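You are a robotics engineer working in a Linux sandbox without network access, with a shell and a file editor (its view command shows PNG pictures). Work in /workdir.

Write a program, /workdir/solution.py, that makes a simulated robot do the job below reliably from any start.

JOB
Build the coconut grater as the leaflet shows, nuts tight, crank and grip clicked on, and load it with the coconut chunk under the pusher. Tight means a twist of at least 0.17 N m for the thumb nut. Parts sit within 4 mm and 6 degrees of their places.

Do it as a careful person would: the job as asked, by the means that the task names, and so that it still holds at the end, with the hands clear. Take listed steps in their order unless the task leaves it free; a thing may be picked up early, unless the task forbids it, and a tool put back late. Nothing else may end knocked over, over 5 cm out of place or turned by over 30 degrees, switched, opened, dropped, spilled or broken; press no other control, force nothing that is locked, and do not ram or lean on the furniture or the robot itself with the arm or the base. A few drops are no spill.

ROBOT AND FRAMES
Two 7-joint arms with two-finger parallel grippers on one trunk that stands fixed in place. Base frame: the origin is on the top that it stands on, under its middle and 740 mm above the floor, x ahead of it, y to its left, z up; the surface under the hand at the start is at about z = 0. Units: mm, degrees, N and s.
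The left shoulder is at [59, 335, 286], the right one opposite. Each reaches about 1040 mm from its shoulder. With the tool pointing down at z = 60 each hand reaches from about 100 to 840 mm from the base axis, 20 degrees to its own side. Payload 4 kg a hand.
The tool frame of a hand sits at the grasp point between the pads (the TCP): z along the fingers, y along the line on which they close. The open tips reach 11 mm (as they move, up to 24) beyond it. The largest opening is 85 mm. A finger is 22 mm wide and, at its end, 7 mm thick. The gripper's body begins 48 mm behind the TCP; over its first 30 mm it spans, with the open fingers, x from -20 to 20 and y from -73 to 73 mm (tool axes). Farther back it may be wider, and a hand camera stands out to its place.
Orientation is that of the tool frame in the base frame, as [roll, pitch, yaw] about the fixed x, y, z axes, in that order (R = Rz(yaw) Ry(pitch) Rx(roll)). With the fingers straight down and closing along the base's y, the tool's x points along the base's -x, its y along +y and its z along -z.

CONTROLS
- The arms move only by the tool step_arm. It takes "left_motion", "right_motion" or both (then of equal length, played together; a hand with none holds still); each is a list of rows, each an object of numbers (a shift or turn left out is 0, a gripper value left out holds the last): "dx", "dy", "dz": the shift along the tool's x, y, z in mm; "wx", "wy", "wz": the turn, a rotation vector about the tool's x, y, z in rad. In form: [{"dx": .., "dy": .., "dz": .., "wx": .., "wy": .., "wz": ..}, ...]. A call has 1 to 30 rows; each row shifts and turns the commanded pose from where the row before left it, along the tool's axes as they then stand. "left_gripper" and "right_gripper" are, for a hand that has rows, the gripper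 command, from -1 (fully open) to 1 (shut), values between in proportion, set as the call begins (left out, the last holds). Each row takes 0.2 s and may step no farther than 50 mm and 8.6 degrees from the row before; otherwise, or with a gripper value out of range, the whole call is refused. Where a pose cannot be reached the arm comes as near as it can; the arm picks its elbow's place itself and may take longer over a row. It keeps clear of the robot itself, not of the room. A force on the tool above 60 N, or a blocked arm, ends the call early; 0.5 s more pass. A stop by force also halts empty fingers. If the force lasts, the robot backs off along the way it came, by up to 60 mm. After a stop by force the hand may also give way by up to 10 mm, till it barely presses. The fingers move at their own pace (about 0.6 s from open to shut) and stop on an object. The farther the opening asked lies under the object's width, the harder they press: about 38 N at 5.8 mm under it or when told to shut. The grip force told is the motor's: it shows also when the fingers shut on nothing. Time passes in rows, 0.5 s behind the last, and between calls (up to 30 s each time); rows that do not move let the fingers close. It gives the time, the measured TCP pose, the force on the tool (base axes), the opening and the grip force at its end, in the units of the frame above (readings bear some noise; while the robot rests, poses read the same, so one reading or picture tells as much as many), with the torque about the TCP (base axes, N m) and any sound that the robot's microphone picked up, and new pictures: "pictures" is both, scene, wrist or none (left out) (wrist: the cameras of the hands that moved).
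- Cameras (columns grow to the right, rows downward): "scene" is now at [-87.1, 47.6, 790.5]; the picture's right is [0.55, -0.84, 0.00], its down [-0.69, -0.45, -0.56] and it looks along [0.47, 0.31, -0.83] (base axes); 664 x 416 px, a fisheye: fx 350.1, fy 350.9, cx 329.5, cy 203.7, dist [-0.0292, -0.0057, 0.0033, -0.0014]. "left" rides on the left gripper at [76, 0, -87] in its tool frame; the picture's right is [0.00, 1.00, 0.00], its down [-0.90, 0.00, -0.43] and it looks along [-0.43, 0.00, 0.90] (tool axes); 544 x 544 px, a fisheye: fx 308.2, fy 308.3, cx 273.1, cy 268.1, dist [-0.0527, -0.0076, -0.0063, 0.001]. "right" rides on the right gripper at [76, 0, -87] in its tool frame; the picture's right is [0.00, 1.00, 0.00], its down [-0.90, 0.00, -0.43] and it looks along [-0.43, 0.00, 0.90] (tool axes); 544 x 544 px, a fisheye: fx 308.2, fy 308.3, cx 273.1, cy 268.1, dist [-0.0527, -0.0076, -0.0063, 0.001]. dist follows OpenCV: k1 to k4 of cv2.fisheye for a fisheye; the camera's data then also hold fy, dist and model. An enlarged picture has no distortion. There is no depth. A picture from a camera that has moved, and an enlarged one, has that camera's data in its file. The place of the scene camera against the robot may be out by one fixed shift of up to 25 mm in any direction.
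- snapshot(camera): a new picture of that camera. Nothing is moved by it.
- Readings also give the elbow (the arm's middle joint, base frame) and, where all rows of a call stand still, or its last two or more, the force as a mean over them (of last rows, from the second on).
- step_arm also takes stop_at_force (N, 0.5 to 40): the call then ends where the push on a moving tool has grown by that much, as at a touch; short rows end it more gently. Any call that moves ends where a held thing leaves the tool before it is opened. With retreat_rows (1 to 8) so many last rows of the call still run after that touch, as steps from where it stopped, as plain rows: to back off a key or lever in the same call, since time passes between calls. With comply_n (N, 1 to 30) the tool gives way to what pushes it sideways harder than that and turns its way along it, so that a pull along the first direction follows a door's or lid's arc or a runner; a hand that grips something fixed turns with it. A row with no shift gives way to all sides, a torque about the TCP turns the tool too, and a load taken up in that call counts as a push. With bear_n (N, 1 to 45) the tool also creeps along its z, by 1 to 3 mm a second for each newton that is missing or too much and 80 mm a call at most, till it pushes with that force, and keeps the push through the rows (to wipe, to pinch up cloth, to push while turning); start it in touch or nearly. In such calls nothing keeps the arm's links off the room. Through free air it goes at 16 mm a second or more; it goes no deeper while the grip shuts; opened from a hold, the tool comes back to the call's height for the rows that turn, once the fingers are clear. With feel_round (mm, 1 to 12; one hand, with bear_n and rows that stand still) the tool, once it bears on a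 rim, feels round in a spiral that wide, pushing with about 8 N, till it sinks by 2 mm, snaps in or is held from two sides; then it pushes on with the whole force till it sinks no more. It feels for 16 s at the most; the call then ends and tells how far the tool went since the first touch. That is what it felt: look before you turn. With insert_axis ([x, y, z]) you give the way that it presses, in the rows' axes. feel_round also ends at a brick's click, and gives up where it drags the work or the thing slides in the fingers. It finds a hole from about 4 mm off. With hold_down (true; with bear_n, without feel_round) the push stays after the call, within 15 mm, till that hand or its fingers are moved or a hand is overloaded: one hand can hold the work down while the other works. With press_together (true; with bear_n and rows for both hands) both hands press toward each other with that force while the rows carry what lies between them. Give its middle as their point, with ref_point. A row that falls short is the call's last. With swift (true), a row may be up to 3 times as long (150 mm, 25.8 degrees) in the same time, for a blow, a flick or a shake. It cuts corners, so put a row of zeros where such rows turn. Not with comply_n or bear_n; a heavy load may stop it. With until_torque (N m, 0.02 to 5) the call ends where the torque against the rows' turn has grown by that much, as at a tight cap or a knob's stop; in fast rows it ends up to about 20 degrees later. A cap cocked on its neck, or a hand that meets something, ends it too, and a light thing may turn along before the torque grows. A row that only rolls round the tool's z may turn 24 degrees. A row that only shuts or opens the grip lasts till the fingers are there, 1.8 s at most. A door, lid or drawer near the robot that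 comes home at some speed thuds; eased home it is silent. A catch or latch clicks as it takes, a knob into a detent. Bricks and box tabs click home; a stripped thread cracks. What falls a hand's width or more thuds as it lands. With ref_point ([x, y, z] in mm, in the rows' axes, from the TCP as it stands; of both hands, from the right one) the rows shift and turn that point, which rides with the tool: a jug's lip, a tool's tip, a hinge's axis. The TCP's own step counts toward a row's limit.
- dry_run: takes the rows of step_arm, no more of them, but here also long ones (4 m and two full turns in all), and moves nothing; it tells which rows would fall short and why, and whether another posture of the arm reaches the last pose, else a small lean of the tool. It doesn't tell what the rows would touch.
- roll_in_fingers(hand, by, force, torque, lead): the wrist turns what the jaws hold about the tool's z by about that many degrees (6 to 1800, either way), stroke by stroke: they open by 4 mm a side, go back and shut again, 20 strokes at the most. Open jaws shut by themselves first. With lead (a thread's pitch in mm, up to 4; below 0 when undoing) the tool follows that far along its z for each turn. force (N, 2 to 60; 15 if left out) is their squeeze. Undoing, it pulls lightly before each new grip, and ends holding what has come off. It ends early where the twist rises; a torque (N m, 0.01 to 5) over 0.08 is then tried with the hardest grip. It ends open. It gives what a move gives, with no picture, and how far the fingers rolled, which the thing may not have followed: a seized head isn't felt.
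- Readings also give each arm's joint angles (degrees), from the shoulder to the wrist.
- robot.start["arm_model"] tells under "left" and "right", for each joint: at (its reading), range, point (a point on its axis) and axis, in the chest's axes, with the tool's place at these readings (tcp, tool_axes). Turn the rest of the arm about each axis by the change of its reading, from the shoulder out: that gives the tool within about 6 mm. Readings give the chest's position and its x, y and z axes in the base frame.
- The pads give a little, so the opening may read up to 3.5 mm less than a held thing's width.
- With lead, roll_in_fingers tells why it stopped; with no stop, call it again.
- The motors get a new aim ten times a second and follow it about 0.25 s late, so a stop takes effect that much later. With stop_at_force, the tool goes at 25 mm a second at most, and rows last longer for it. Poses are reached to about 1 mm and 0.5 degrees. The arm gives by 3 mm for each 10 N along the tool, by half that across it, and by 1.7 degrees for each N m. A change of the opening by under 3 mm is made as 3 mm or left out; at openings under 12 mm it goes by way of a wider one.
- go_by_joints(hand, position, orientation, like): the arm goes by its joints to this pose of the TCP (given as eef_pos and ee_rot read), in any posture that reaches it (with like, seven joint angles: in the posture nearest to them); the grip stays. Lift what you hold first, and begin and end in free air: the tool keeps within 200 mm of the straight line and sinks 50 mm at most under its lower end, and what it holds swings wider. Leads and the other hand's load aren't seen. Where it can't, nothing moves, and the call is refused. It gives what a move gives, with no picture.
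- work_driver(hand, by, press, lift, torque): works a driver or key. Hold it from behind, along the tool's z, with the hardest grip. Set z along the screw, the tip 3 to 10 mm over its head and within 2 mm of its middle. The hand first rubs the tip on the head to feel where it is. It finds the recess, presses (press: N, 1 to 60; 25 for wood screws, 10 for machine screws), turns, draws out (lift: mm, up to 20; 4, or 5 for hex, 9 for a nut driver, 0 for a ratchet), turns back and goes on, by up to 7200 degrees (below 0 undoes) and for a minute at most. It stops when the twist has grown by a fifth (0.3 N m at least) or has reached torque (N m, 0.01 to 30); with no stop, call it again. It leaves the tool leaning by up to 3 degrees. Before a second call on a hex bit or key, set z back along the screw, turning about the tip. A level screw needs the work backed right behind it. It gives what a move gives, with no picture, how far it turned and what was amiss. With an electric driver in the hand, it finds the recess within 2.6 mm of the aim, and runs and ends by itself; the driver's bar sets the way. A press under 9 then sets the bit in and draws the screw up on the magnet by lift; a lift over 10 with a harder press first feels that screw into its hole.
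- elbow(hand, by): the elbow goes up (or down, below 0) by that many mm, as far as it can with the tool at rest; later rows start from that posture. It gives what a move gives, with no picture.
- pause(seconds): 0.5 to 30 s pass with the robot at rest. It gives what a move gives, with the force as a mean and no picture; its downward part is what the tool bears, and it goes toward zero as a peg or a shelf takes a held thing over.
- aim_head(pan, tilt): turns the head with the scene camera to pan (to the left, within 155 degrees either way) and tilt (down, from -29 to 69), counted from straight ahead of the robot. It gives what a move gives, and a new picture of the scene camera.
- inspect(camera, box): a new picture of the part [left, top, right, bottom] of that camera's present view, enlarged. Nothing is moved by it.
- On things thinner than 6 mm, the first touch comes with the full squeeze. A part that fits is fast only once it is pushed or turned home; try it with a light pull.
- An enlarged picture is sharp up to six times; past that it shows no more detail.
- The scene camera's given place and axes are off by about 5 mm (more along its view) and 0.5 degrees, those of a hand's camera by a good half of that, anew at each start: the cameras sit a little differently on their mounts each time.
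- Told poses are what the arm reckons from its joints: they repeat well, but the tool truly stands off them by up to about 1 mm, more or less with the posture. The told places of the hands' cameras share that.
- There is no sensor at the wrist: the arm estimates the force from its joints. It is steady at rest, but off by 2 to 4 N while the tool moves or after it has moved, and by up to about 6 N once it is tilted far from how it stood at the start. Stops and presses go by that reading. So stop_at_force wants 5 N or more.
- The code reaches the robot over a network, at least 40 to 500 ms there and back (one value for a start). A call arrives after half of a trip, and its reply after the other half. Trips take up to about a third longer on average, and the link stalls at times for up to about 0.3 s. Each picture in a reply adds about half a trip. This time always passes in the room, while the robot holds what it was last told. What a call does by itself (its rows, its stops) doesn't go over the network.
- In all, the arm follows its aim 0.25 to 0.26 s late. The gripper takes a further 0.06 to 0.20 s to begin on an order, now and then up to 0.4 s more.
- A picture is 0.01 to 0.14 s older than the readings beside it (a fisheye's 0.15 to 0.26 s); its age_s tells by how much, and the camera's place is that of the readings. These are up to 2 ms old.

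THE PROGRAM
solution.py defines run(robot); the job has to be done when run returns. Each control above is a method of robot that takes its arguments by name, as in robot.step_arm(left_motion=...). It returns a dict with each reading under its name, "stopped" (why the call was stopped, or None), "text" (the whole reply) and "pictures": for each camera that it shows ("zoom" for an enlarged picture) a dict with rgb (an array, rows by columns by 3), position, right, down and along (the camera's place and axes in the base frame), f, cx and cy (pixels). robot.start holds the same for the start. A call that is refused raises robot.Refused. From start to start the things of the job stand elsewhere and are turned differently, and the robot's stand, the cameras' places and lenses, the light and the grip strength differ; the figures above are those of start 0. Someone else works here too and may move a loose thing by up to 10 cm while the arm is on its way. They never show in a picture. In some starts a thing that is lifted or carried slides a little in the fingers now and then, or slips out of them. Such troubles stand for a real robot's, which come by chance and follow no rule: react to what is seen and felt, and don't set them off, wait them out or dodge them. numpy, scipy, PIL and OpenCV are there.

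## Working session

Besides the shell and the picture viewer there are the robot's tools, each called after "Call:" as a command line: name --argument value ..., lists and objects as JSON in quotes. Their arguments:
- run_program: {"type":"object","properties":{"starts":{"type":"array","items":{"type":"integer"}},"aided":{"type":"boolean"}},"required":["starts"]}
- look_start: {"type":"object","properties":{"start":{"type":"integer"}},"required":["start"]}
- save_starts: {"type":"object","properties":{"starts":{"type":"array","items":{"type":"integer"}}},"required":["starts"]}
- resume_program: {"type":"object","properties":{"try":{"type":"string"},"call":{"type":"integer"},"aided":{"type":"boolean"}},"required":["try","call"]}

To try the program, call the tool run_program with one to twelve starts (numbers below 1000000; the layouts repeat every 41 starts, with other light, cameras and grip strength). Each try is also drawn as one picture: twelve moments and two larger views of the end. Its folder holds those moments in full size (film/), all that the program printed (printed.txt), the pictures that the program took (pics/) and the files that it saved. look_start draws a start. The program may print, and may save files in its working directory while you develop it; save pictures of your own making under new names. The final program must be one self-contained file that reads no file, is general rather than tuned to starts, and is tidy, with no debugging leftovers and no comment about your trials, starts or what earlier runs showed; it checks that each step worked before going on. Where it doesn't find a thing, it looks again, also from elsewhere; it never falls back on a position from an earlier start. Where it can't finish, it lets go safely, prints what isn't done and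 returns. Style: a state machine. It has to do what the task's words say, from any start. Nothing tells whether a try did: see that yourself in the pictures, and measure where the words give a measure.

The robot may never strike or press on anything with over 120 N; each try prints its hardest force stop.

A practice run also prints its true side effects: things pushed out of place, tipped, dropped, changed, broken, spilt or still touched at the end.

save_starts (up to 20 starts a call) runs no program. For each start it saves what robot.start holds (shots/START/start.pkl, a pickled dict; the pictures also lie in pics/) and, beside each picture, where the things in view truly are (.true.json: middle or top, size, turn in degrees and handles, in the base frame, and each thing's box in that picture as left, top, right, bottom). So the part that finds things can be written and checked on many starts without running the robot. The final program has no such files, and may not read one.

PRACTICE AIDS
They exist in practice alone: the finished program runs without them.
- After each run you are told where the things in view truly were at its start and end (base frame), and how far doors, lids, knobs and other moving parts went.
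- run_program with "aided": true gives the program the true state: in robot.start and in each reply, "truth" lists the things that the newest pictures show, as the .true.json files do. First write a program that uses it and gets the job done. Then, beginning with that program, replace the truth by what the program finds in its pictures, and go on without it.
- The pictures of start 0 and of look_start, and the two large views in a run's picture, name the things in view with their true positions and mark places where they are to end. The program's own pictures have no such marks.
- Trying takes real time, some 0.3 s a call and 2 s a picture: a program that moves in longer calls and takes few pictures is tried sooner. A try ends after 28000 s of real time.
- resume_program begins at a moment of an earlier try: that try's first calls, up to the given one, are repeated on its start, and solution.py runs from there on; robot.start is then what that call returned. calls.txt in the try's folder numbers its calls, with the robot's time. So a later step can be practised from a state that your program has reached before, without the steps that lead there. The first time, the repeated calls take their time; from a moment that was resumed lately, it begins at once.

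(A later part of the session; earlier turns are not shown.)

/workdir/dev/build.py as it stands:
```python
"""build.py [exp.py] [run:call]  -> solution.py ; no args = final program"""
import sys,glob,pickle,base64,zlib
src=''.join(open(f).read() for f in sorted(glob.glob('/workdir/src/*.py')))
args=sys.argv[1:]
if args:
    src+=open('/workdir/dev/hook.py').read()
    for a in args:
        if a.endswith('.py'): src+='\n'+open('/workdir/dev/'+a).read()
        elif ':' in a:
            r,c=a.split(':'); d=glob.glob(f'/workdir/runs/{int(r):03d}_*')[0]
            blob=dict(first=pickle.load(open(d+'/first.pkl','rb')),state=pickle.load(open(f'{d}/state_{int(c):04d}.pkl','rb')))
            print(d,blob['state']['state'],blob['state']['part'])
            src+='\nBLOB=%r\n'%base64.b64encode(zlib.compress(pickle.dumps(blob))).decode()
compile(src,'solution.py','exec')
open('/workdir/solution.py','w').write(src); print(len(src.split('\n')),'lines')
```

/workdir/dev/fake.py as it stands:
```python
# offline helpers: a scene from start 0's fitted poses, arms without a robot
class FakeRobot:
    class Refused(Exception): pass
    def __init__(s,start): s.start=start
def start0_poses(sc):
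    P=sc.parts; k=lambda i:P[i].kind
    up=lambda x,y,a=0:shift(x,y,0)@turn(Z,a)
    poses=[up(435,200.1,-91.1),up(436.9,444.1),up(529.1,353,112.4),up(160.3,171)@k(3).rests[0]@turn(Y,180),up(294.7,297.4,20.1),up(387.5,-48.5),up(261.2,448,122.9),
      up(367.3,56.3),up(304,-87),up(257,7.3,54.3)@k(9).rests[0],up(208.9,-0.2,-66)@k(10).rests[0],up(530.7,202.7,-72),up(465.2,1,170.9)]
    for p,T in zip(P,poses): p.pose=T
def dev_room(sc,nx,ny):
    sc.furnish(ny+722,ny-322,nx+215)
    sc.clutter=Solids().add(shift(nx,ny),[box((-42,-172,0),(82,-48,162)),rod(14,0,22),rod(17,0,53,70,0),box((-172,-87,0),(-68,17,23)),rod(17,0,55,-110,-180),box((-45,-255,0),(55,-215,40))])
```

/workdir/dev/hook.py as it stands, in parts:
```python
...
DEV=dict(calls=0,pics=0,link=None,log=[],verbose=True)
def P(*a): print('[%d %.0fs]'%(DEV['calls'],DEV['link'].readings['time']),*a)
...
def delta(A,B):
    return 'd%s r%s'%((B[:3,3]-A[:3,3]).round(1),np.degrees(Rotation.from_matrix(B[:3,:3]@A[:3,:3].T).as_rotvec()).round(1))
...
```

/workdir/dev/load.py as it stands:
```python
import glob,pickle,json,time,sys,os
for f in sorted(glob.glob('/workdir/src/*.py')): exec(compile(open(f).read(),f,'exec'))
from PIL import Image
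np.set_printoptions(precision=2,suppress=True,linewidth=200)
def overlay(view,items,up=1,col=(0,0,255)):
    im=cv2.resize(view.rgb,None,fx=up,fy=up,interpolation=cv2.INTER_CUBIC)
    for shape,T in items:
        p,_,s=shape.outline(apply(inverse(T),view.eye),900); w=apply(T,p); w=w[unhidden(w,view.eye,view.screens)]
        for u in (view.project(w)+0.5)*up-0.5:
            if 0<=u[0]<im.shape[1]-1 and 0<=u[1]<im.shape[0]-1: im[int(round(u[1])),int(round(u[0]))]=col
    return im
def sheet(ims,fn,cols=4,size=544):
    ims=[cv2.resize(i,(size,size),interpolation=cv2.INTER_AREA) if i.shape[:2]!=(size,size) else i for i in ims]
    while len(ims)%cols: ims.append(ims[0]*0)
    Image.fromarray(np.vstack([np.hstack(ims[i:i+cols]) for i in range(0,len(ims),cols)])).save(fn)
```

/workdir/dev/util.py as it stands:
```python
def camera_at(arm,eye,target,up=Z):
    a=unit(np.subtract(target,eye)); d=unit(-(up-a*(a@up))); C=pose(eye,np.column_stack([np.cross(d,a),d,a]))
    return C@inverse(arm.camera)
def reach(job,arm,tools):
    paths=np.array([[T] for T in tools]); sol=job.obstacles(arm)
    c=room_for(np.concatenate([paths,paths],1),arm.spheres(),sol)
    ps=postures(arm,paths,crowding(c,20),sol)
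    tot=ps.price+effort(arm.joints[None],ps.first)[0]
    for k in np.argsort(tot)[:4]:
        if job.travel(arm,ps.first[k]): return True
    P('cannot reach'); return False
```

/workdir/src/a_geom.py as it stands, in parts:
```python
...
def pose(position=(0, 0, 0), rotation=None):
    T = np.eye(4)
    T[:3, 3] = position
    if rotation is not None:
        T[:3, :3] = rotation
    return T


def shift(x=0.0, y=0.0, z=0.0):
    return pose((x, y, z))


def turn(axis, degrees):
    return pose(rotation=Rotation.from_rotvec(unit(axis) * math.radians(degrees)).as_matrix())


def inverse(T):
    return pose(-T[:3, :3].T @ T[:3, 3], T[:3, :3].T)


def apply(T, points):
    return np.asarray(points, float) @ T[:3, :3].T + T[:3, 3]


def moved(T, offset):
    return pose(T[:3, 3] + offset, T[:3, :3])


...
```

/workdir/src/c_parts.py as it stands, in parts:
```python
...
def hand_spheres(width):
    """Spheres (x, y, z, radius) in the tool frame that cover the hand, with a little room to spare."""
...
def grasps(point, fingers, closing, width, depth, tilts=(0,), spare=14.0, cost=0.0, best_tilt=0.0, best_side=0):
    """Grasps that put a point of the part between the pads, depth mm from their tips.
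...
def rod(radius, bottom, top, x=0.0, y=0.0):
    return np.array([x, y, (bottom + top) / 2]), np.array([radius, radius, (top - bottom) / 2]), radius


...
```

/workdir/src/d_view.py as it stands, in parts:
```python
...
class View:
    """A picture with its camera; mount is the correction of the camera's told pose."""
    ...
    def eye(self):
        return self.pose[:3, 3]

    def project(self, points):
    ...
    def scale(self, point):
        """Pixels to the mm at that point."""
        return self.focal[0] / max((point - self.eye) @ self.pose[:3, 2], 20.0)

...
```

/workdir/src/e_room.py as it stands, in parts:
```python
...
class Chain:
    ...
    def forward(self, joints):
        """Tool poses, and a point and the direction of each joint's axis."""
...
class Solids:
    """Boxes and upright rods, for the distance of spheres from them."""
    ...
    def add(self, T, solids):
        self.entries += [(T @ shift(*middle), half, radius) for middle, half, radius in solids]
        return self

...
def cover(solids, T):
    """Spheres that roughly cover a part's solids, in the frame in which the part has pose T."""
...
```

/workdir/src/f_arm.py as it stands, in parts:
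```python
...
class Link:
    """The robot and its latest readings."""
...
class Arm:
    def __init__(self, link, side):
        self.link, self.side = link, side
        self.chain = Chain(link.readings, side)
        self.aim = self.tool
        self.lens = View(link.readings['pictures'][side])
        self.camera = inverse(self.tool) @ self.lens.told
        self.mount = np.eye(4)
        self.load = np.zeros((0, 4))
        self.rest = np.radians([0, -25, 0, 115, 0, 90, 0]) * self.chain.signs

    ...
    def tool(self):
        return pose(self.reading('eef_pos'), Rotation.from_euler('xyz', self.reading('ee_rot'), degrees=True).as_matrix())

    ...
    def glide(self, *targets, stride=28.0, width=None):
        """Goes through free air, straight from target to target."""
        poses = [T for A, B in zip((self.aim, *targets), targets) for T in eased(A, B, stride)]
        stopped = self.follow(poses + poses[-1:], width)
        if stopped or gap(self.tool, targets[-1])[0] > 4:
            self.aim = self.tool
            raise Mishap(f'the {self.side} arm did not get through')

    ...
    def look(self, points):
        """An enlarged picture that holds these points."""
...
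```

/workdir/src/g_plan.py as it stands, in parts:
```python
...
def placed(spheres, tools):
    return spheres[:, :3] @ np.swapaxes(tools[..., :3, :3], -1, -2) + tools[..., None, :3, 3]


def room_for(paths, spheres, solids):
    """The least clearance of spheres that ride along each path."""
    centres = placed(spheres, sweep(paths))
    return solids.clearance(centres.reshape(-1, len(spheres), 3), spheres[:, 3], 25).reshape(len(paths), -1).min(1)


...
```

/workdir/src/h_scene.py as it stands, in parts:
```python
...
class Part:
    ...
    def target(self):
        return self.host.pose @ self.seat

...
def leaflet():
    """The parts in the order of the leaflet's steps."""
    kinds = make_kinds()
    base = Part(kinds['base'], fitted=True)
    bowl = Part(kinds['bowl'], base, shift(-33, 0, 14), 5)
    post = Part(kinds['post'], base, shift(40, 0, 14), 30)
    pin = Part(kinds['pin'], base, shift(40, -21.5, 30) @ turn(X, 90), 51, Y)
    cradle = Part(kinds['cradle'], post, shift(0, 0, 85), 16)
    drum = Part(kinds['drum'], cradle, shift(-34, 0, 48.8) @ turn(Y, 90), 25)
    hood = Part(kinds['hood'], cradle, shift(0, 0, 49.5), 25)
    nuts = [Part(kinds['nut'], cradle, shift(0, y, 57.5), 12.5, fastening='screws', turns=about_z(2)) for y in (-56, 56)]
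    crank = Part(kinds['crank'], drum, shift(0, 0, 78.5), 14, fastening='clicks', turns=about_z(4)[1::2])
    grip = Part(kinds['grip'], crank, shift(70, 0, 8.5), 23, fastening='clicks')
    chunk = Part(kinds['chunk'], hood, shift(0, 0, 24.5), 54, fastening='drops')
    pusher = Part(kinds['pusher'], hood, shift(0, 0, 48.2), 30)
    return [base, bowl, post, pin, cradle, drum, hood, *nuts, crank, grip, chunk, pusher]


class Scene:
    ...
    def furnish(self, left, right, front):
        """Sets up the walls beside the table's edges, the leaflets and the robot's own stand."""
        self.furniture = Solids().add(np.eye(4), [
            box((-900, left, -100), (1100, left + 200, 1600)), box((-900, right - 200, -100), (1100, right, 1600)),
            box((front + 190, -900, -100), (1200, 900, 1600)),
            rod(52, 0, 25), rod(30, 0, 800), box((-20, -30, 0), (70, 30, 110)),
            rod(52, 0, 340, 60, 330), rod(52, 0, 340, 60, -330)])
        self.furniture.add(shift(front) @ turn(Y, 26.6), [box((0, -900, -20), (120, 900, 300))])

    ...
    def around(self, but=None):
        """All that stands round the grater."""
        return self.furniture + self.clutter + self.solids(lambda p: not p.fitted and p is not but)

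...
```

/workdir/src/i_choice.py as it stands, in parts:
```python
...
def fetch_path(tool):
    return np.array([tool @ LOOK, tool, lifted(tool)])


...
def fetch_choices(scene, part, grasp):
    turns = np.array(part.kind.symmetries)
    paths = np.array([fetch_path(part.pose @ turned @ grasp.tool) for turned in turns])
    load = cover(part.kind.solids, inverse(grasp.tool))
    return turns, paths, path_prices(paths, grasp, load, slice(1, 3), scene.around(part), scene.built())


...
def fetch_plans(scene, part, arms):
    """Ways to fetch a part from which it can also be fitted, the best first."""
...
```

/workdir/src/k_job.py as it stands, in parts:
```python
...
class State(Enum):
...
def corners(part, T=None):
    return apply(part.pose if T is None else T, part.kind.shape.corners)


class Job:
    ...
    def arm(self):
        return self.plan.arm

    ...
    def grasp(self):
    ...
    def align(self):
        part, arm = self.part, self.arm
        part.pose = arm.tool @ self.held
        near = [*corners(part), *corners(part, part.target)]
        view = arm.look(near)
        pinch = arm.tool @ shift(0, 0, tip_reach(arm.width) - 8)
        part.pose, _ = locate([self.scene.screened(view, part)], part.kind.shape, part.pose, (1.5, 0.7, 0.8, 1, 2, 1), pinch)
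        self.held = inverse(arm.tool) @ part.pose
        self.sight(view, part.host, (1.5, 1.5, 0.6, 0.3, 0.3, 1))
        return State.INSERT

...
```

Call:
resume_program --try "runs/007_start0" --call 109

```text
start 0: the program ran to its end; ended at 248 s after 9 calls; force stops 0; side effects: none; picture: runs/009_start0/film.png
truly, at the start (base frame, mm): green grater base middle [435.0, 199.0, 23.0], turned -91.0 degrees; white catch bowl middle [437.0, 444.0, 21.0], turned -155.0 degrees; square post middle [529.0, 353.0, 51.0], turned 112.0 degrees; lock pin middle [160.0, 156.0, 9.0], turned 180.0 degrees; drum cradle middle [295.0, 297.0, 35.0], turned 20.0 degrees; grater drum middle [388.0, -48.0, 46.0], turned 17.0 degrees; feed hood middle [261.0, 448.0, 39.0], turned 123.0 degrees; coconut chunk middle [531.0, 202.0, 12.0], turned -72.0 degrees; wooden pusher middle [465.0, 2.0, 35.0], turned 171.0 degrees; thumb nut middle [304.0, -87.0, 12.0], turned -47.0 degrees; thumb nut middle [367.0, 57.0, 12.0], turned -145.0 degrees; grater crank middle [289.0, 26.0, 11.0], turned 54.0 degrees; crank grip middle [188.0, -9.0, 11.0], turned 24.0 degrees; brass top nut middle [380.0, -170.0, 11.0], turned -90.0 degrees; rusty cone middle [450.0, -170.0, 26.0], turned -90.0 degrees; scrap tin middle [260.0, -205.0, 11.0], turned -90.0 degrees
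truly, at the end (base frame, mm): green grater base middle [435.0, 199.0, 23.0], turned -91.0 degrees; white catch bowl middle [436.0, 233.0, 37.0], turned -6.0 degrees; square post middle [434.0, 160.0, 67.0], turned 89.0 degrees; lock pin middle [159.0, 239.0, 9.0], turned 172.0 degrees; drum cradle middle [435.0, 160.0, 136.0], turned -91.0 degrees; grater drum middle [435.0, 149.0, 150.0], turned -2.0 degrees; feed hood middle [435.0, 159.0, 190.0], turned -91.0 degrees; coconut chunk middle [531.0, 202.0, 12.0], turned -72.0 degrees; wooden pusher middle [465.0, 2.0, 35.0], turned 171.0 degrees; thumb nut middle [304.0, -87.0, 12.0], turned -47.0 degrees; thumb nut middle [73.0, 134.0, 12.0], turned 0.0 degrees; grater crank middle [289.0, 26.0, 11.0], turned 54.0 degrees; crank grip middle [188.0, -9.0, 11.0], turned 24.0 degrees; coconut grater leaflet middle [673.0, 203.0, 133.0], turned -90.0 degrees; new cone middle [270.0, -350.0, 26.0], turned -90.0 degrees; pimento mill middle [400.0, -280.0, 81.0], turned -90.0 degrees
[111 237s] above home 7.745629019707877 [-0.8  1.3  6.6]
[112 240s] 0 None w 23.7 20.2 [-1.9 -0.8  2.1] tq -0.07 -0.21 a 28.1
[113 242s]   step left 5 {'left_gripper': 0.27} pos [378.8, 159.1, 200.9] F [-1.1, 1.0, -0.1] w 31.3 0.0 ['heard: thud']
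[114 242s]   locate nut 0.09 d[ 0.1  0.6 -0.8] r[0. 0. 0.] #1
[114 242s] nut above seat 7.7 tool 7.3456290197078715 [ 30.7  14.5   3.3 111.   -0.9  54.5 -54.3] [-1.1  1.  -0.1]
[115 244s] 1 None w 21.2 0.1 [ 0.4  0.7 -1.3] tq -0.17 -0.22 a 28.0
[117 248s] 2 None w 21.2 0.1 [0.1 1.  1.4] tq -0.14 -0.14 a 28.1
[117 248s] REFUSED step_arm row 3 steps farther than a row can; nothing moved
Traceback (most recent call last):
  File "solution.py", line 1488, in run
    if hasattr(job,'resumed'): st=job.resumed(st) or st
                                  ~~~~~~~~~~~^^^^
  File "solution.py", line 1542, in resumed
    arm.follow([arm.aim]*2+[at(a,h) for a in(9,-10,-28)],31)
    ~~~~~~~~~~^^^^^^^^^^^^^^^^^^^^^^^^^^^^^^^^^^^^^^^^^^^^^^
  File "solution.py", line 880, in follow
    stopped = self.link.call('step_arm', **{f'{self.side}_motion': rows}, **options)['stopped']
              ~~~~~~~~~~~~~~^^^^^^^^^^^^^^^^^^^^^^^^^^^^^^^^^^^^^^^^^^^^^^^^^^^^^^^^
  File "solution.py", line 1409, in call
    try: r=_call(self,control,**a)
           ~~~~~^^^^^^^^^^^^^^^^^^
  File "solution.py", line 809, in call
    reply = getattr(self.robot, control)(**arguments)
Refused: row 3 steps farther than a row can; nothing moved

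[117 248s] end; cpu 0 s
```

```bash
cd /workdir; cut -c1-250 runs/009_start0/printed.txt
```

```text
[111 237s] above home 7.745629019707877 [-0.8  1.3  6.6]
[112 240s] 0 None w 23.7 20.2 [-1.9 -0.8  2.1] tq -0.07 -0.21 a 28.1
[113 242s]   step left 5 {'left_gripper': 0.27} pos [378.8, 159.1, 200.9] F [-1.1, 1.0, -0.1] w 31.3 0.0 ['heard: thud']
[114 242s]   locate nut 0.09 d[ 0.1  0.6 -0.8] r[0. 0. 0.] #1
[114 242s] nut above seat 7.7 tool 7.3456290197078715 [ 30.7  14.5   3.3 111.   -0.9  54.5 -54.3] [-1.1  1.  -0.1]
[115 244s] 1 None w 21.2 0.1 [ 0.4  0.7 -1.3] tq -0.17 -0.22 a 28.0
[117 248s] 2 None w 21.2 0.1 [0.1 1.  1.4] tq -0.14 -0.14 a 28.1
[117 248s] REFUSED step_arm row 3 steps farther than a row can; nothing moved
Traceback (most recent call last):
  File "solution.py", line 1488, in run
    if hasattr(job,'resumed'): st=job.resumed(st) or st
                                  ~~~~~~~~~~~^^^^
  File "solution.py", line 1542, in resumed
    arm.follow([arm.aim]*2+[at(a,h) for a in(9,-10,-28)],31)
    ~~~~~~~~~~^^^^^^^^^^^^^^^^^^^^^^^^^^^^^^^^^^^^^^^^^^^^^^
  File "solution.py", line 880, in follow
    stopped = self.link.call('step_arm', **{f'{self.side}_motion': rows}, **options)['stopped']
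              ~~~~~~~~~~~~~~^^^^^^^^^^^^^^^^^^^^^^^^^^^^^^^^^^^^^^^^^^^^^^^^^^^^^^^^
  File "solution.py", line 1409, in call
    try: r=_call(self,control,**a)
           ~~~~~^^^^^^^^^^^^^^^^^^
  File "solution.py", line 809, in call
    reply = getattr(self.robot, control)(**arguments)
Refused: row 3 steps farther than a row can; nothing moved

[117 248s] end; cpu 0 s
```

```bash
cd /workdir; sed -i "s/shift(-33, 0, 14), 5)/shift(-33, 0, 16), 5)/; s/shift(40, 0, 14), 30)/shift(40, 0, 16), 30)/; s/shift(40, -21.5, 30) @/shift(40, -21.5, 31.5) @/" src/h_scene.py
python3 - <<'E'
s=open('/workdir/src/k_job.py').read()
s=s.replace("near = [*corners(part), *corners(part, part.target)]","near = [*corners(part), *corners(part, part.target), *corners(part.host)]")
open('/workdir/src/k_job.py','w').write(s)
E
cat > dev/e3.py <<'E'
def snap(arm,name,pts=None,cam=None):
    v=arm.look(apply(arm.tool,[(-15,-25,0),(15,25,0),(0,0,70),(20,0,60)]) if pts is None else pts); Image.fromarray(v.rgb).save('S%03d_%s.jpg'%(DEV['calls'],name),quality=90); return v
class DevJob(Job):
    def resumed(self,st):
        DEV['verbose']=False
        p=self.part; self.held=None; self.arm.load=np.zeros((0,4))
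        self.scene.parts[2].pose[2,3]+=2;self.scene.parts[1].pose[2,3]+=2
        p.pose=shift(159,239)@turn(Z,-8)@shift(0,15.5)@p.kind.rests[0]@turn(Y,180)
        return State.APPROACH
    def insert(self):
        st=super().insert(); P('  inserted',self.arm.force,delta(self.part.target@self.plan.turned,self.arm.tool@self.held))
        if self.part.kind.label=='lock pin': snap(self.arm,'pin')
        return st
DEV['stop']=lambda job,st: job.part is job.scene.parts[7] and st is State.INSERT
E
python3 dev/build.py fake.py util.py e3.py 7:42
```

```text
/workdir/runs/007_start0 CARRY 3
1536 lines
```

Call:
resume_program --try "runs/007_start0" --call 42

```text
start 0: the program ran to its end; ended at 93 s after 0 calls; force stops 0; side effects: none; picture: runs/010_start0/film.png
truly, at the start (base frame, mm): green grater base middle [435.0, 199.0, 23.0], turned -91.0 degrees; white catch bowl middle [437.0, 444.0, 21.0], turned -155.0 degrees; square post middle [529.0, 353.0, 51.0], turned 112.0 degrees; lock pin middle [160.0, 156.0, 9.0], turned 180.0 degrees; drum cradle middle [295.0, 297.0, 35.0], turned 20.0 degrees; grater drum middle [388.0, -48.0, 46.0], turned 17.0 degrees; feed hood middle [261.0, 448.0, 39.0], turned 123.0 degrees; coconut chunk middle [531.0, 202.0, 12.0], turned -72.0 degrees; wooden pusher middle [465.0, 2.0, 35.0], turned 171.0 degrees; thumb nut middle [304.0, -87.0, 12.0], turned -47.0 degrees; thumb nut middle [367.0, 57.0, 12.0], turned -145.0 degrees; grater crank middle [289.0, 26.0, 11.0], turned 54.0 degrees; crank grip middle [188.0, -9.0, 11.0], turned 24.0 degrees; brass top nut middle [380.0, -170.0, 11.0], turned -90.0 degrees; rusty cone middle [450.0, -170.0, 26.0], turned -90.0 degrees; scrap tin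 middle [260.0, -205.0, 11.0], turned -90.0 degrees
truly, at the end (base frame, mm): green grater base middle [435.0, 199.0, 23.0], turned -91.0 degrees; white catch bowl middle [436.0, 233.0, 37.0], turned -6.0 degrees; square post middle [434.0, 160.0, 67.0], turned 89.0 degrees; lock pin middle [159.0, 239.0, 9.0], turned 172.0 degrees; drum cradle middle [295.0, 297.0, 35.0], turned 20.0 degrees; grater drum middle [388.0, -48.0, 46.0], turned 17.0 degrees; feed hood middle [261.0, 448.0, 39.0], turned 123.0 degrees; coconut chunk middle [531.0, 202.0, 12.0], turned -72.0 degrees; wooden pusher middle [465.0, 2.0, 35.0], turned 171.0 degrees; thumb nut middle [304.0, -87.0, 12.0], turned -47.0 degrees; thumb nut middle [367.0, 57.0, 12.0], turned -145.0 degrees; grater crank middle [289.0, 26.0, 11.0], turned 54.0 degrees; crank grip middle [188.0, -9.0, 11.0], turned 24.0 degrees
[42 93s] APPROACH lock pin
Traceback (most recent call last):
  File "solution.py", line 1489, in run
    job.run(st)
    ~~~~~~~^^^^
  File "solution.py", line 1285, in run
    state = getattr(self, state.name.lower())()
  File "solution.py", line 1468, in g
    return f(self)
  File "solution.py", line 1327, in approach
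    raise Mishap(f'no way to reach the {part.kind.label}')
<run_path>.Mishap: no way to reach the lock pin

[42 93s] end; cpu 0 s
```

```bash
cd /workdir; cut -c1-200 runs/010_start0/printed.txt
```

```text
[42 93s] APPROACH lock pin
Traceback (most recent call last):
  File "solution.py", line 1489, in run
    job.run(st)
    ~~~~~~~^^^^
  File "solution.py", line 1285, in run
    state = getattr(self, state.name.lower())()
  File "solution.py", line 1468, in g
    return f(self)
  File "solution.py", line 1327, in approach
    raise Mishap(f'no way to reach the {part.kind.label}')
<run_path>.Mishap: no way to reach the lock pin

[42 93s] end; cpu 0 s
```

```bash
cd /workdir; python3 - <<'E'
s=open('/workdir/src/f_arm.py').read()
s=s.replace("""        self.rest = np.radians([0, -25, 0, 115, 0, 90, 0]) * self.chain.signs""","""        outward = np.sign(self.chain.points[0, 1])
        self.rest = np.radians([12 * outward, -52, 0, 98, -35 * outward, 58, 0]) * self.chain.signs""")
open('/workdir/src/f_arm.py','w').write(s)
s=open('/workdir/src/h_scene.py').read()
s=s.replace("""            rod(52, 0, 340, 60, 330), rod(52, 0, 340, 60, -330)])""","""            *(rod(r, bottom, top, 60, y) for y in (330, -330) for r, bottom, top in ((48, 0, 230), (56, 230, 340)))])""")
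open('/workdir/src/h_scene.py','w').write(s)
E
cat > dev/t11.py <<'E'
exec(open('/workdir/dev/load.py').read()); exec(open('/workdir/dev/fake.py').read())
link=Link(FakeRobot(pickle.load(open('shots/0/start.pkl','rb')))); arms=[Arm(link,'left'),Arm(link,'right')]
sc=Scene(); start0_poses(sc); dev_room(sc,380,-170)
for a in arms:
    T,pts,_=a.chain.forward(a.rest[None]); print(T[0][:3,3],pts[0,3],pts[0,5],placed(hand_spheres(85),T)[0][:,1].__abs__().max()); link.readings[a.side+'_joint angles']=np.degrees(a.rest)
for p in sc.parts[1:3]: p.pose=p.target; p.fitted=True
p=sc.parts[3]; p.pose=shift(159,239)@turn(Z,-8)@shift(0,15.5)@p.kind.rests[0]@turn(Y,180)
for pl in fetch_plans(sc,p,arms): print(pl.arm.side,pl.price,(p.pose@pl.turned@pl.grasp.tool)[:3].T,np.degrees(pl.joints))
for g in p.kind.grasps: print(fetch_choices(sc,p,g)[2])
E
python3 dev/t11.py
```

```text
[249.81 215.09 722.43] [-265.45  266.17  544.62] [-42.97 306.84 763.07] 306.23285636690787
[ 249.8  -215.19  722.4 ] [-265.49 -266.37  544.64] [ -42.97 -306.98  763.02] 306.3542651773936
[inf inf inf inf]
[inf inf inf inf]
[inf inf inf inf]
[inf inf inf inf]
[inf inf inf inf]
[inf inf inf inf]
[inf inf inf inf]
[inf inf inf inf]
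```

```bash
cd /workdir; cat >> dev/t11.py <<'E'
g=p.kind.grasps[0]; path=np.array([fetch_path(p.pose@g.tool)])
for e in sc.around(p).entries:
    c=room_for(path,hand_spheres(g.opening),Solids([e]))[0]
    if c<20: print(c,e[0][:3,3],e[1])
E
python3 dev/t11.py | tail -3; python3 -c "
exec(open('/workdir/dev/load.py').read())
V=pickle.load(open('runs/006_start0/views.pkl','rb'))
ims=[]
for v in V[:4]:
    view=View(v['zoom']); im=view.rgb.copy(); T=pose(v['p'],v['R'])
    for b in hand_spheres(v['w']):
        w=apply(T,b[:3]); u=view.project(w); cv2.circle(im,(int(u[0]),int(u[1])),int(b[3]*view.scale(w)),(255,0,0),1)
    ims.append(im)
sheet([ims[0],ims[1],ims[3]],'pics/a.jpg',3,664)
"
```

```text
[inf inf inf inf]
7.226921081542969 [ 60. 330. 115.] [ 48.  48. 115.]
-0.7730789184570312 [ 60. 330. 285.] [56. 56. 55.]
```

View /workdir/pics/a.jpg

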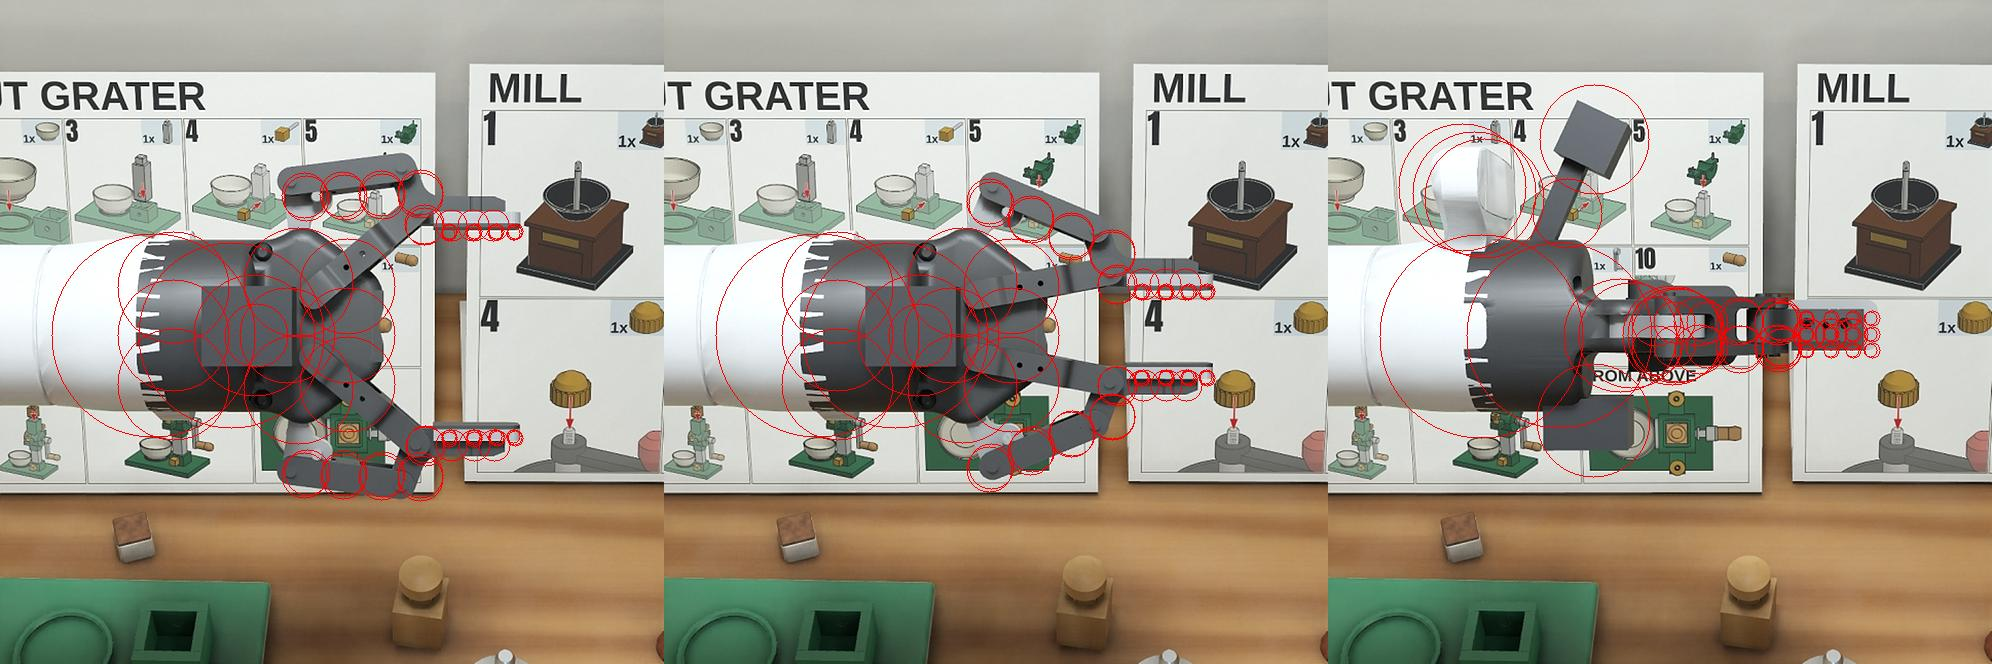

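```bash
cd /workdir; python3 - <<'E'
s=open('/workdir/dev/e3.py').read()
s=s.replace("        return State.APPROACH","""        self.scene.furniture=Solids([e for e in self.scene.furniture.entries if abs(e[0][1,3]-330)>1]).add(np.eye(4),[rod(40,0,340,60,330)])
        return State.APPROACH""",1)
open('/workdir/dev/e3.py','w').write(s)
E
python3 dev/build.py fake.py util.py e3.py 7:42
```

```text
/workdir/runs/007_start0 CARRY 3
1538 lines
```

Call:
resume_program --try "runs/007_start0" --call 42

```text
start 0: the program ran to its end; ended at 113 s after 9 calls; force stops 0; side effects: grater pin is still touched; picture: runs/011_start0/film.png
truly, at the start (base frame, mm): green grater base middle [435.0, 199.0, 23.0], turned -91.0 degrees; white catch bowl middle [437.0, 444.0, 21.0], turned -155.0 degrees; square post middle [529.0, 353.0, 51.0], turned 112.0 degrees; lock pin middle [160.0, 156.0, 9.0], turned 180.0 degrees; drum cradle middle [295.0, 297.0, 35.0], turned 20.0 degrees; grater drum middle [388.0, -48.0, 46.0], turned 17.0 degrees; feed hood middle [261.0, 448.0, 39.0], turned 123.0 degrees; coconut chunk middle [531.0, 202.0, 12.0], turned -72.0 degrees; wooden pusher middle [465.0, 2.0, 35.0], turned 171.0 degrees; thumb nut middle [304.0, -87.0, 12.0], turned -47.0 degrees; thumb nut middle [367.0, 57.0, 12.0], turned -145.0 degrees; grater crank middle [289.0, 26.0, 11.0], turned 54.0 degrees; crank grip middle [188.0, -9.0, 11.0], turned 24.0 degrees; brass top nut middle [380.0, -170.0, 11.0], turned -90.0 degrees; rusty cone middle [450.0, -170.0, 26.0], turned -90.0 degrees; scrap tin middle [260.0, -205.0, 11.0], turned -90.0 degrees
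truly, at the end (base frame, mm): green grater base middle [435.0, 199.0, 23.0], turned -91.0 degrees; white catch bowl middle [436.0, 233.0, 37.0], turned -6.0 degrees; square post middle [434.0, 160.0, 67.0], turned 89.0 degrees; lock pin middle [159.0, 239.0, 156.0], turned 172.0 degrees; drum cradle middle [295.0, 297.0, 35.0], turned 20.0 degrees; grater drum middle [388.0, -48.0, 46.0], turned 17.0 degrees; feed hood middle [261.0, 448.0, 39.0], turned 123.0 degrees; coconut chunk middle [531.0, 202.0, 12.0], turned -72.0 degrees; wooden pusher middle [465.0, 2.0, 35.0], turned 171.0 degrees; thumb nut middle [304.0, -87.0, 12.0], turned -47.0 degrees; thumb nut middle [367.0, 57.0, 12.0], turned -145.0 degrees; grater crank middle [289.0, 26.0, 11.0], turned 54.0 degrees; crank grip middle [188.0, -9.0, 11.0], turned 24.0 degrees
[42 93s] APPROACH lock pin
[45 103s] GRASP lock pin
[47 104s]   locate pin 0.92 d[-0.2 -1.6 -0.2] r[ 0.   0.  -0.3] #1
[51 113s]   step right 10 {} pos [163.1, 266.0, 172.7] F [-0.7, -1.0, -0.3] w 17.9 37.9 ['right hand out of reach, approached as far as the arm can: row 7 (row 7: the arm would meet the other arm; short by 24.0 mm and 0.0 degrees)']
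Traceback (most recent call last):
  File "solution.py", line 1490, in run
    job.run(st)
    ~~~~~~~^^^^
  File "solution.py", line 1286, in run
    state = getattr(self, state.name.lower())()
  File "solution.py", line 1469, in g
    return f(self)
  File "solution.py", line 1342, in grasp
    arm.glide(lifted(arm.aim))
    ~~~~~~~~~^^^^^^^^^^^^^^^^^
  File "solution.py", line 893, in glide
    raise Mishap(f'the {self.side} arm did not get through')
<run_path>.Mishap: the right arm did not get through

[51 113s] end; cpu 0 s
```

```bash
cd /workdir; cut -c1-200 runs/011_start0/printed.txt
```

```text
[42 93s] APPROACH lock pin
[45 103s] GRASP lock pin
[47 104s]   locate pin 0.92 d[-0.2 -1.6 -0.2] r[ 0.   0.  -0.3] #1
[51 113s]   step right 10 {} pos [163.1, 266.0, 172.7] F [-0.7, -1.0, -0.3] w 17.9 37.9 ['right hand out of reach, approached as far as the arm can: row 7 (row 7: the arm would meet the other arm; sho
Traceback (most recent call last):
  File "solution.py", line 1490, in run
    job.run(st)
    ~~~~~~~^^^^
  File "solution.py", line 1286, in run
    state = getattr(self, state.name.lower())()
  File "solution.py", line 1469, in g
    return f(self)
  File "solution.py", line 1342, in grasp
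    arm.glide(lifted(arm.aim))
    ~~~~~~~~~^^^^^^^^^^^^^^^^^
  File "solution.py", line 893, in glide
    raise Mishap(f'the {self.side} arm did not get through')
<run_path>.Mishap: the right arm did not get through

[51 113s] end; cpu 0 s
```

```bash
cd /workdir; python3 - <<'E'
s=open('/workdir/dev/e3.py').read()
a=s.index("    def resumed"); b=s.index("    def insert")
s=s[:a]+'''    def resumed(self,st):
        DEV['verbose']=False; DEV['calls']=51
        arm=self.arm; arm.aim=arm.tool
        self.held=inverse(self.plan.grasp.tool); arm.load=cover(self.part.kind.solids,self.held)
        arm.glide(moved(arm.aim,(60,-70,30)))
        return State.CARRY
'''+s[b:]
open('/workdir/dev/e3.py','w').write(s)
E
python3 dev/build.py fake.py util.py e3.py 11:45
```

```text
/workdir/runs/011_start0 GRASP 3
1537 lines
```

Call:
resume_program --try "runs/011_start0" --call 51

```text
start 0: the program ran to its end; ended at 247 s after 68 calls; force stops 0; side effects: grater nut1 is still touched; picture: runs/012_start0/film.png
truly, at the start (base frame, mm): green grater base middle [435.0, 199.0, 23.0], turned -91.0 degrees; white catch bowl middle [437.0, 444.0, 21.0], turned -155.0 degrees; square post middle [529.0, 353.0, 51.0], turned 112.0 degrees; lock pin middle [160.0, 156.0, 9.0], turned 180.0 degrees; drum cradle middle [295.0, 297.0, 35.0], turned 20.0 degrees; grater drum middle [388.0, -48.0, 46.0], turned 17.0 degrees; feed hood middle [261.0, 448.0, 39.0], turned 123.0 degrees; coconut chunk middle [531.0, 202.0, 12.0], turned -72.0 degrees; wooden pusher middle [465.0, 2.0, 35.0], turned 171.0 degrees; thumb nut middle [304.0, -87.0, 12.0], turned -47.0 degrees; thumb nut middle [367.0, 57.0, 12.0], turned -145.0 degrees; grater crank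 middle [289.0, 26.0, 11.0], turned 54.0 degrees; crank grip middle [188.0, -9.0, 11.0], turned 24.0 degrees; brass top nut middle [380.0, -170.0, 11.0], turned -90.0 degrees; rusty cone middle [450.0, -170.0, 26.0], turned -90.0 degrees; scrap tin middle [260.0, -205.0, 11.0], turned -90.0 degrees
truly, at the end (base frame, mm): green grater base middle [435.0, 199.0, 23.0], turned -91.0 degrees; white catch bowl middle [436.0, 233.0, 37.0], turned -6.0 degrees; square post middle [435.0, 160.0, 67.0], turned 89.0 degrees; lock pin middle [425.0, 159.0, 32.0], turned -92.0 degrees; drum cradle middle [435.0, 159.0, 136.0], turned -92.0 degrees; grater drum middle [434.0, 148.0, 151.0], turned 179.0 degrees; feed hood middle [436.0, 158.0, 190.0], turned -92.0 degrees; coconut chunk middle [531.0, 202.0, 12.0], turned -72.0 degrees; wooden pusher middle [465.0, 2.0, 35.0], turned 171.0 degrees; thumb nut middle [304.0, -87.0, 12.0], turned -47.0 degrees; thumb nut middle [360.0, 162.0, 256.0], turned -146.0 degrees; grater crank middle [289.0, 26.0, 11.0], turned 54.0 degrees; crank grip middle [188.0, -9.0, 11.0], turned 24.0 degrees; coconut grater leaflet middle [673.0, 203.0, 133.0], turned -90.0 degrees; brass top nut middle [380.0, -170.0, 11.0], turned -90.0 degrees; rusty cone middle [450.0, -170.0, 26.0], turned -90.0 degrees
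.  -0.8 -0.3] r[0.3 0.7 0.4] #1
[54 121s]   locate base 0.67 d[-1.8 -0.2  0.1] r[ 0.1  0.  -0.5] #2
[54 121s] INSERT lock pin
[56 128s]   inserted [-1.4 -0.7 -3.5] d[ 0.9 -0.4  0.5] r[-0.1  0.2  0.3]
[57 128s] RELEASE lock pin
[60 132s] VERIFY lock pin
[61 132s]   locate pin 0.91 d[-0.7 -0.4  0.2] r[-0.1  0.1  0.1] #3
[61 132s] CHOOSE lock pin
[61 132s] APPROACH drum cradle
[62 138s] GRASP drum cradle
[64 139s]   locate cradle 0.82 d[ 0.6 -1.2 -0.3] r[ 0.   0.  -0.1] #4
[68 148s] CARRY drum cradle
[69 154s] ALIGN drum cradle
[70 154s]   locate cradle 0.72 d[-0.2 -0.1 -0.7] r[-0.2 -0.2  0. ] #5
[70 154s]   locate post 0.00 d[0. 0. 0.] r[0. 0. 0.] #6
[70 154s] INSERT drum cradle
[72 158s]   inserted [-0.2 -0.4  0. ] d[ 0.1 -0.7 -0.8] r[-0.1 -0.2 -0.2]
[72 158s] RELEASE drum cradle
[75 163s] VERIFY drum cradle
[76 163s]   locate cradle 0.83 d[ 0.4 -1.1 -0.6] r[-0.3 -0.3 -0.6] #7
[76 163s] CHOOSE drum cradle
[76 163s] APPROACH grater drum
[77 166s] GRASP grater drum
[79 168s]   locate drum 0.90 d[-1.3  0.5  0.1] r[0. 0. 0.] #8
[83 176s] CARRY grater drum
[84 183s] ALIGN grater drum
[85 183s]   locate drum 0.89 d[-0.8 -0.7  1.8] r[ 0.7  0.1 -0.1] #9
[85 183s]   locate cradle 0.80 d[-0.2  0.6  0.1] r[ 0.1  0.1 -0.2] #10
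[85 183s] INSERT grater drum
[87 188s]   inserted [ 1.7 -0.5  3.6] d[-0.4  0.4  1.3] r[ 0.5  0.  -0.1]
[87 188s] RELEASE grater drum
[90 192s] VERIFY grater drum
[91 192s]   locate drum 0.91 d[-0.6  0.6  1.1] r[ 0.5 -0.  -0. ] #11
[91 192s] CHOOSE grater drum
[91 192s] APPROACH feed hood
[93 202s] GRASP feed hood
[95 204s]   locate hood 0.96 d[-1.2  1.   0.1] r[ 0.   0.  -0.1] #12
[99 212s] CARRY feed hood
[99 212s] REFUSED go_by_joints it found no way there; nothing moved
[101 220s] ALIGN feed hood
[102 220s]   locate hood 0.97 d[ 0.5 -0.   0.2] r[ 0.1 -0.1 -0. ] #13
[102 220s]   locate cradle 0.83 d[ 0.6 -0.7  0. ] r[0.  0.1 0.2] #14
[102 220s] INSERT feed hood
[104 225s]   inserted [-3.1  0.7  3.5] d[-0.3 -0.4  0.7] r[ 0.1  0.1 -0.3]
[104 225s] RELEASE feed hood
[107 230s] VERIFY feed hood
[108 230s]   locate hood 0.98 d[ 0.7 -1.   0.8] r[ 0.3  0.1 -0.2] #15
[108 230s] CHOOSE feed hood
[108 230s] APPROACH thumb nut
[110 235s] GRASP thumb nut
[112 236s]   locate nut 0.99 d[-0.7  0.9  0.1] r[0. 0. 0.] #16
[116 245s] CARRY thumb nut
[117 247s] ALIGN thumb nut
[118 247s]   locate nut 0.90 d[-0.3  0.4 -0.9] r[0.2 0.6 0. ] #17
[118 247s]   locate cradle 0.85 d[-0.8  1.4  0. ] r[-0.  -0.  -0.2] #18
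[118 247s] INSERT thumb nut
[118 247s] end; cpu 4 s
```

```bash
cd /workdir; cut -c1-200 runs/012_start0/printed.txt
```

```text
[52 115s] CARRY lock pin
[53 121s] ALIGN lock pin
[54 121s]   locate pin 0.84 d[ 0.  -0.8 -0.3] r[0.3 0.7 0.4] #1
[54 121s]   locate base 0.67 d[-1.8 -0.2  0.1] r[ 0.1  0.  -0.5] #2
[54 121s] INSERT lock pin
[56 128s]   inserted [-1.4 -0.7 -3.5] d[ 0.9 -0.4  0.5] r[-0.1  0.2  0.3]
[57 128s] RELEASE lock pin
[60 132s] VERIFY lock pin
[61 132s]   locate pin 0.91 d[-0.7 -0.4  0.2] r[-0.1  0.1  0.1] #3
[61 132s] CHOOSE lock pin
[61 132s] APPROACH drum cradle
[62 138s] GRASP drum cradle
[64 139s]   locate cradle 0.82 d[ 0.6 -1.2 -0.3] r[ 0.   0.  -0.1] #4
[68 148s] CARRY drum cradle
[69 154s] ALIGN drum cradle
[70 154s]   locate cradle 0.72 d[-0.2 -0.1 -0.7] r[-0.2 -0.2  0. ] #5
[70 154s]   locate post 0.00 d[0. 0. 0.] r[0. 0. 0.] #6
[70 154s] INSERT drum cradle
[72 158s]   inserted [-0.2 -0.4  0. ] d[ 0.1 -0.7 -0.8] r[-0.1 -0.2 -0.2]
[72 158s] RELEASE drum cradle
[75 163s] VERIFY drum cradle
[76 163s]   locate cradle 0.83 d[ 0.4 -1.1 -0.6] r[-0.3 -0.3 -0.6] #7
[76 163s] CHOOSE drum cradle
[76 163s] APPROACH grater drum
[77 166s] GRASP grater drum
[79 168s]   locate drum 0.90 d[-1.3  0.5  0.1] r[0. 0. 0.] #8
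[83 176s] CARRY grater drum
[84 183s] ALIGN grater drum
[85 183s]   locate drum 0.89 d[-0.8 -0.7  1.8] r[ 0.7  0.1 -0.1] #9
[85 183s]   locate cradle 0.80 d[-0.2  0.6  0.1] r[ 0.1  0.1 -0.2] #10
[85 183s] INSERT grater drum
[87 188s]   inserted [ 1.7 -0.5  3.6] d[-0.4  0.4  1.3] r[ 0.5  0.  -0.1]
[87 188s] RELEASE grater drum
[90 192s] VERIFY grater drum
[91 192s]   locate drum 0.91 d[-0.6  0.6  1.1] r[ 0.5 -0.  -0. ] #11
[91 192s] CHOOSE grater drum
[91 192s] APPROACH feed hood
[93 202s] GRASP feed hood
[95 204s]   locate hood 0.96 d[-1.2  1.   0.1] r[ 0.   0.  -0.1] #12
[99 212s] CARRY feed hood
[99 212s] REFUSED go_by_joints it found no way there; nothing moved
[101 220s] ALIGN feed hood
[102 220s]   locate hood 0.97 d[ 0.5 -0.   0.2] r[ 0.1 -0.1 -0. ] #13
[102 220s]   locate cradle 0.83 d[ 0.6 -0.7  0. ] r[0.  0.1 0.2] #14
[102 220s] INSERT feed hood
[104 225s]   inserted [-3.1  0.7  3.5] d[-0.3 -0.4  0.7] r[ 0.1  0.1 -0.3]
[104 225s] RELEASE feed hood
[107 230s] VERIFY feed hood
[108 230s]   locate hood 0.98 d[ 0.7 -1.   0.8] r[ 0.3  0.1 -0.2] #15
[108 230s] CHOOSE feed hood
[108 230s] APPROACH thumb nut
[110 235s] GRASP thumb nut
[112 236s]   locate nut 0.99 d[-0.7  0.9  0.1] r[0. 0. 0.] #16
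[116 245s] CARRY thumb nut
[117 247s] ALIGN thumb nut
[118 247s]   locate nut 0.90 d[-0.3  0.4 -0.9] r[0.2 0.6 0. ] #17
[118 247s]   locate cradle 0.85 d[-0.8  1.4  0. ] r[-0.  -0.  -0.2] #18
[118 247s] INSERT thumb nut
[118 247s] end; cpu 4 s
```

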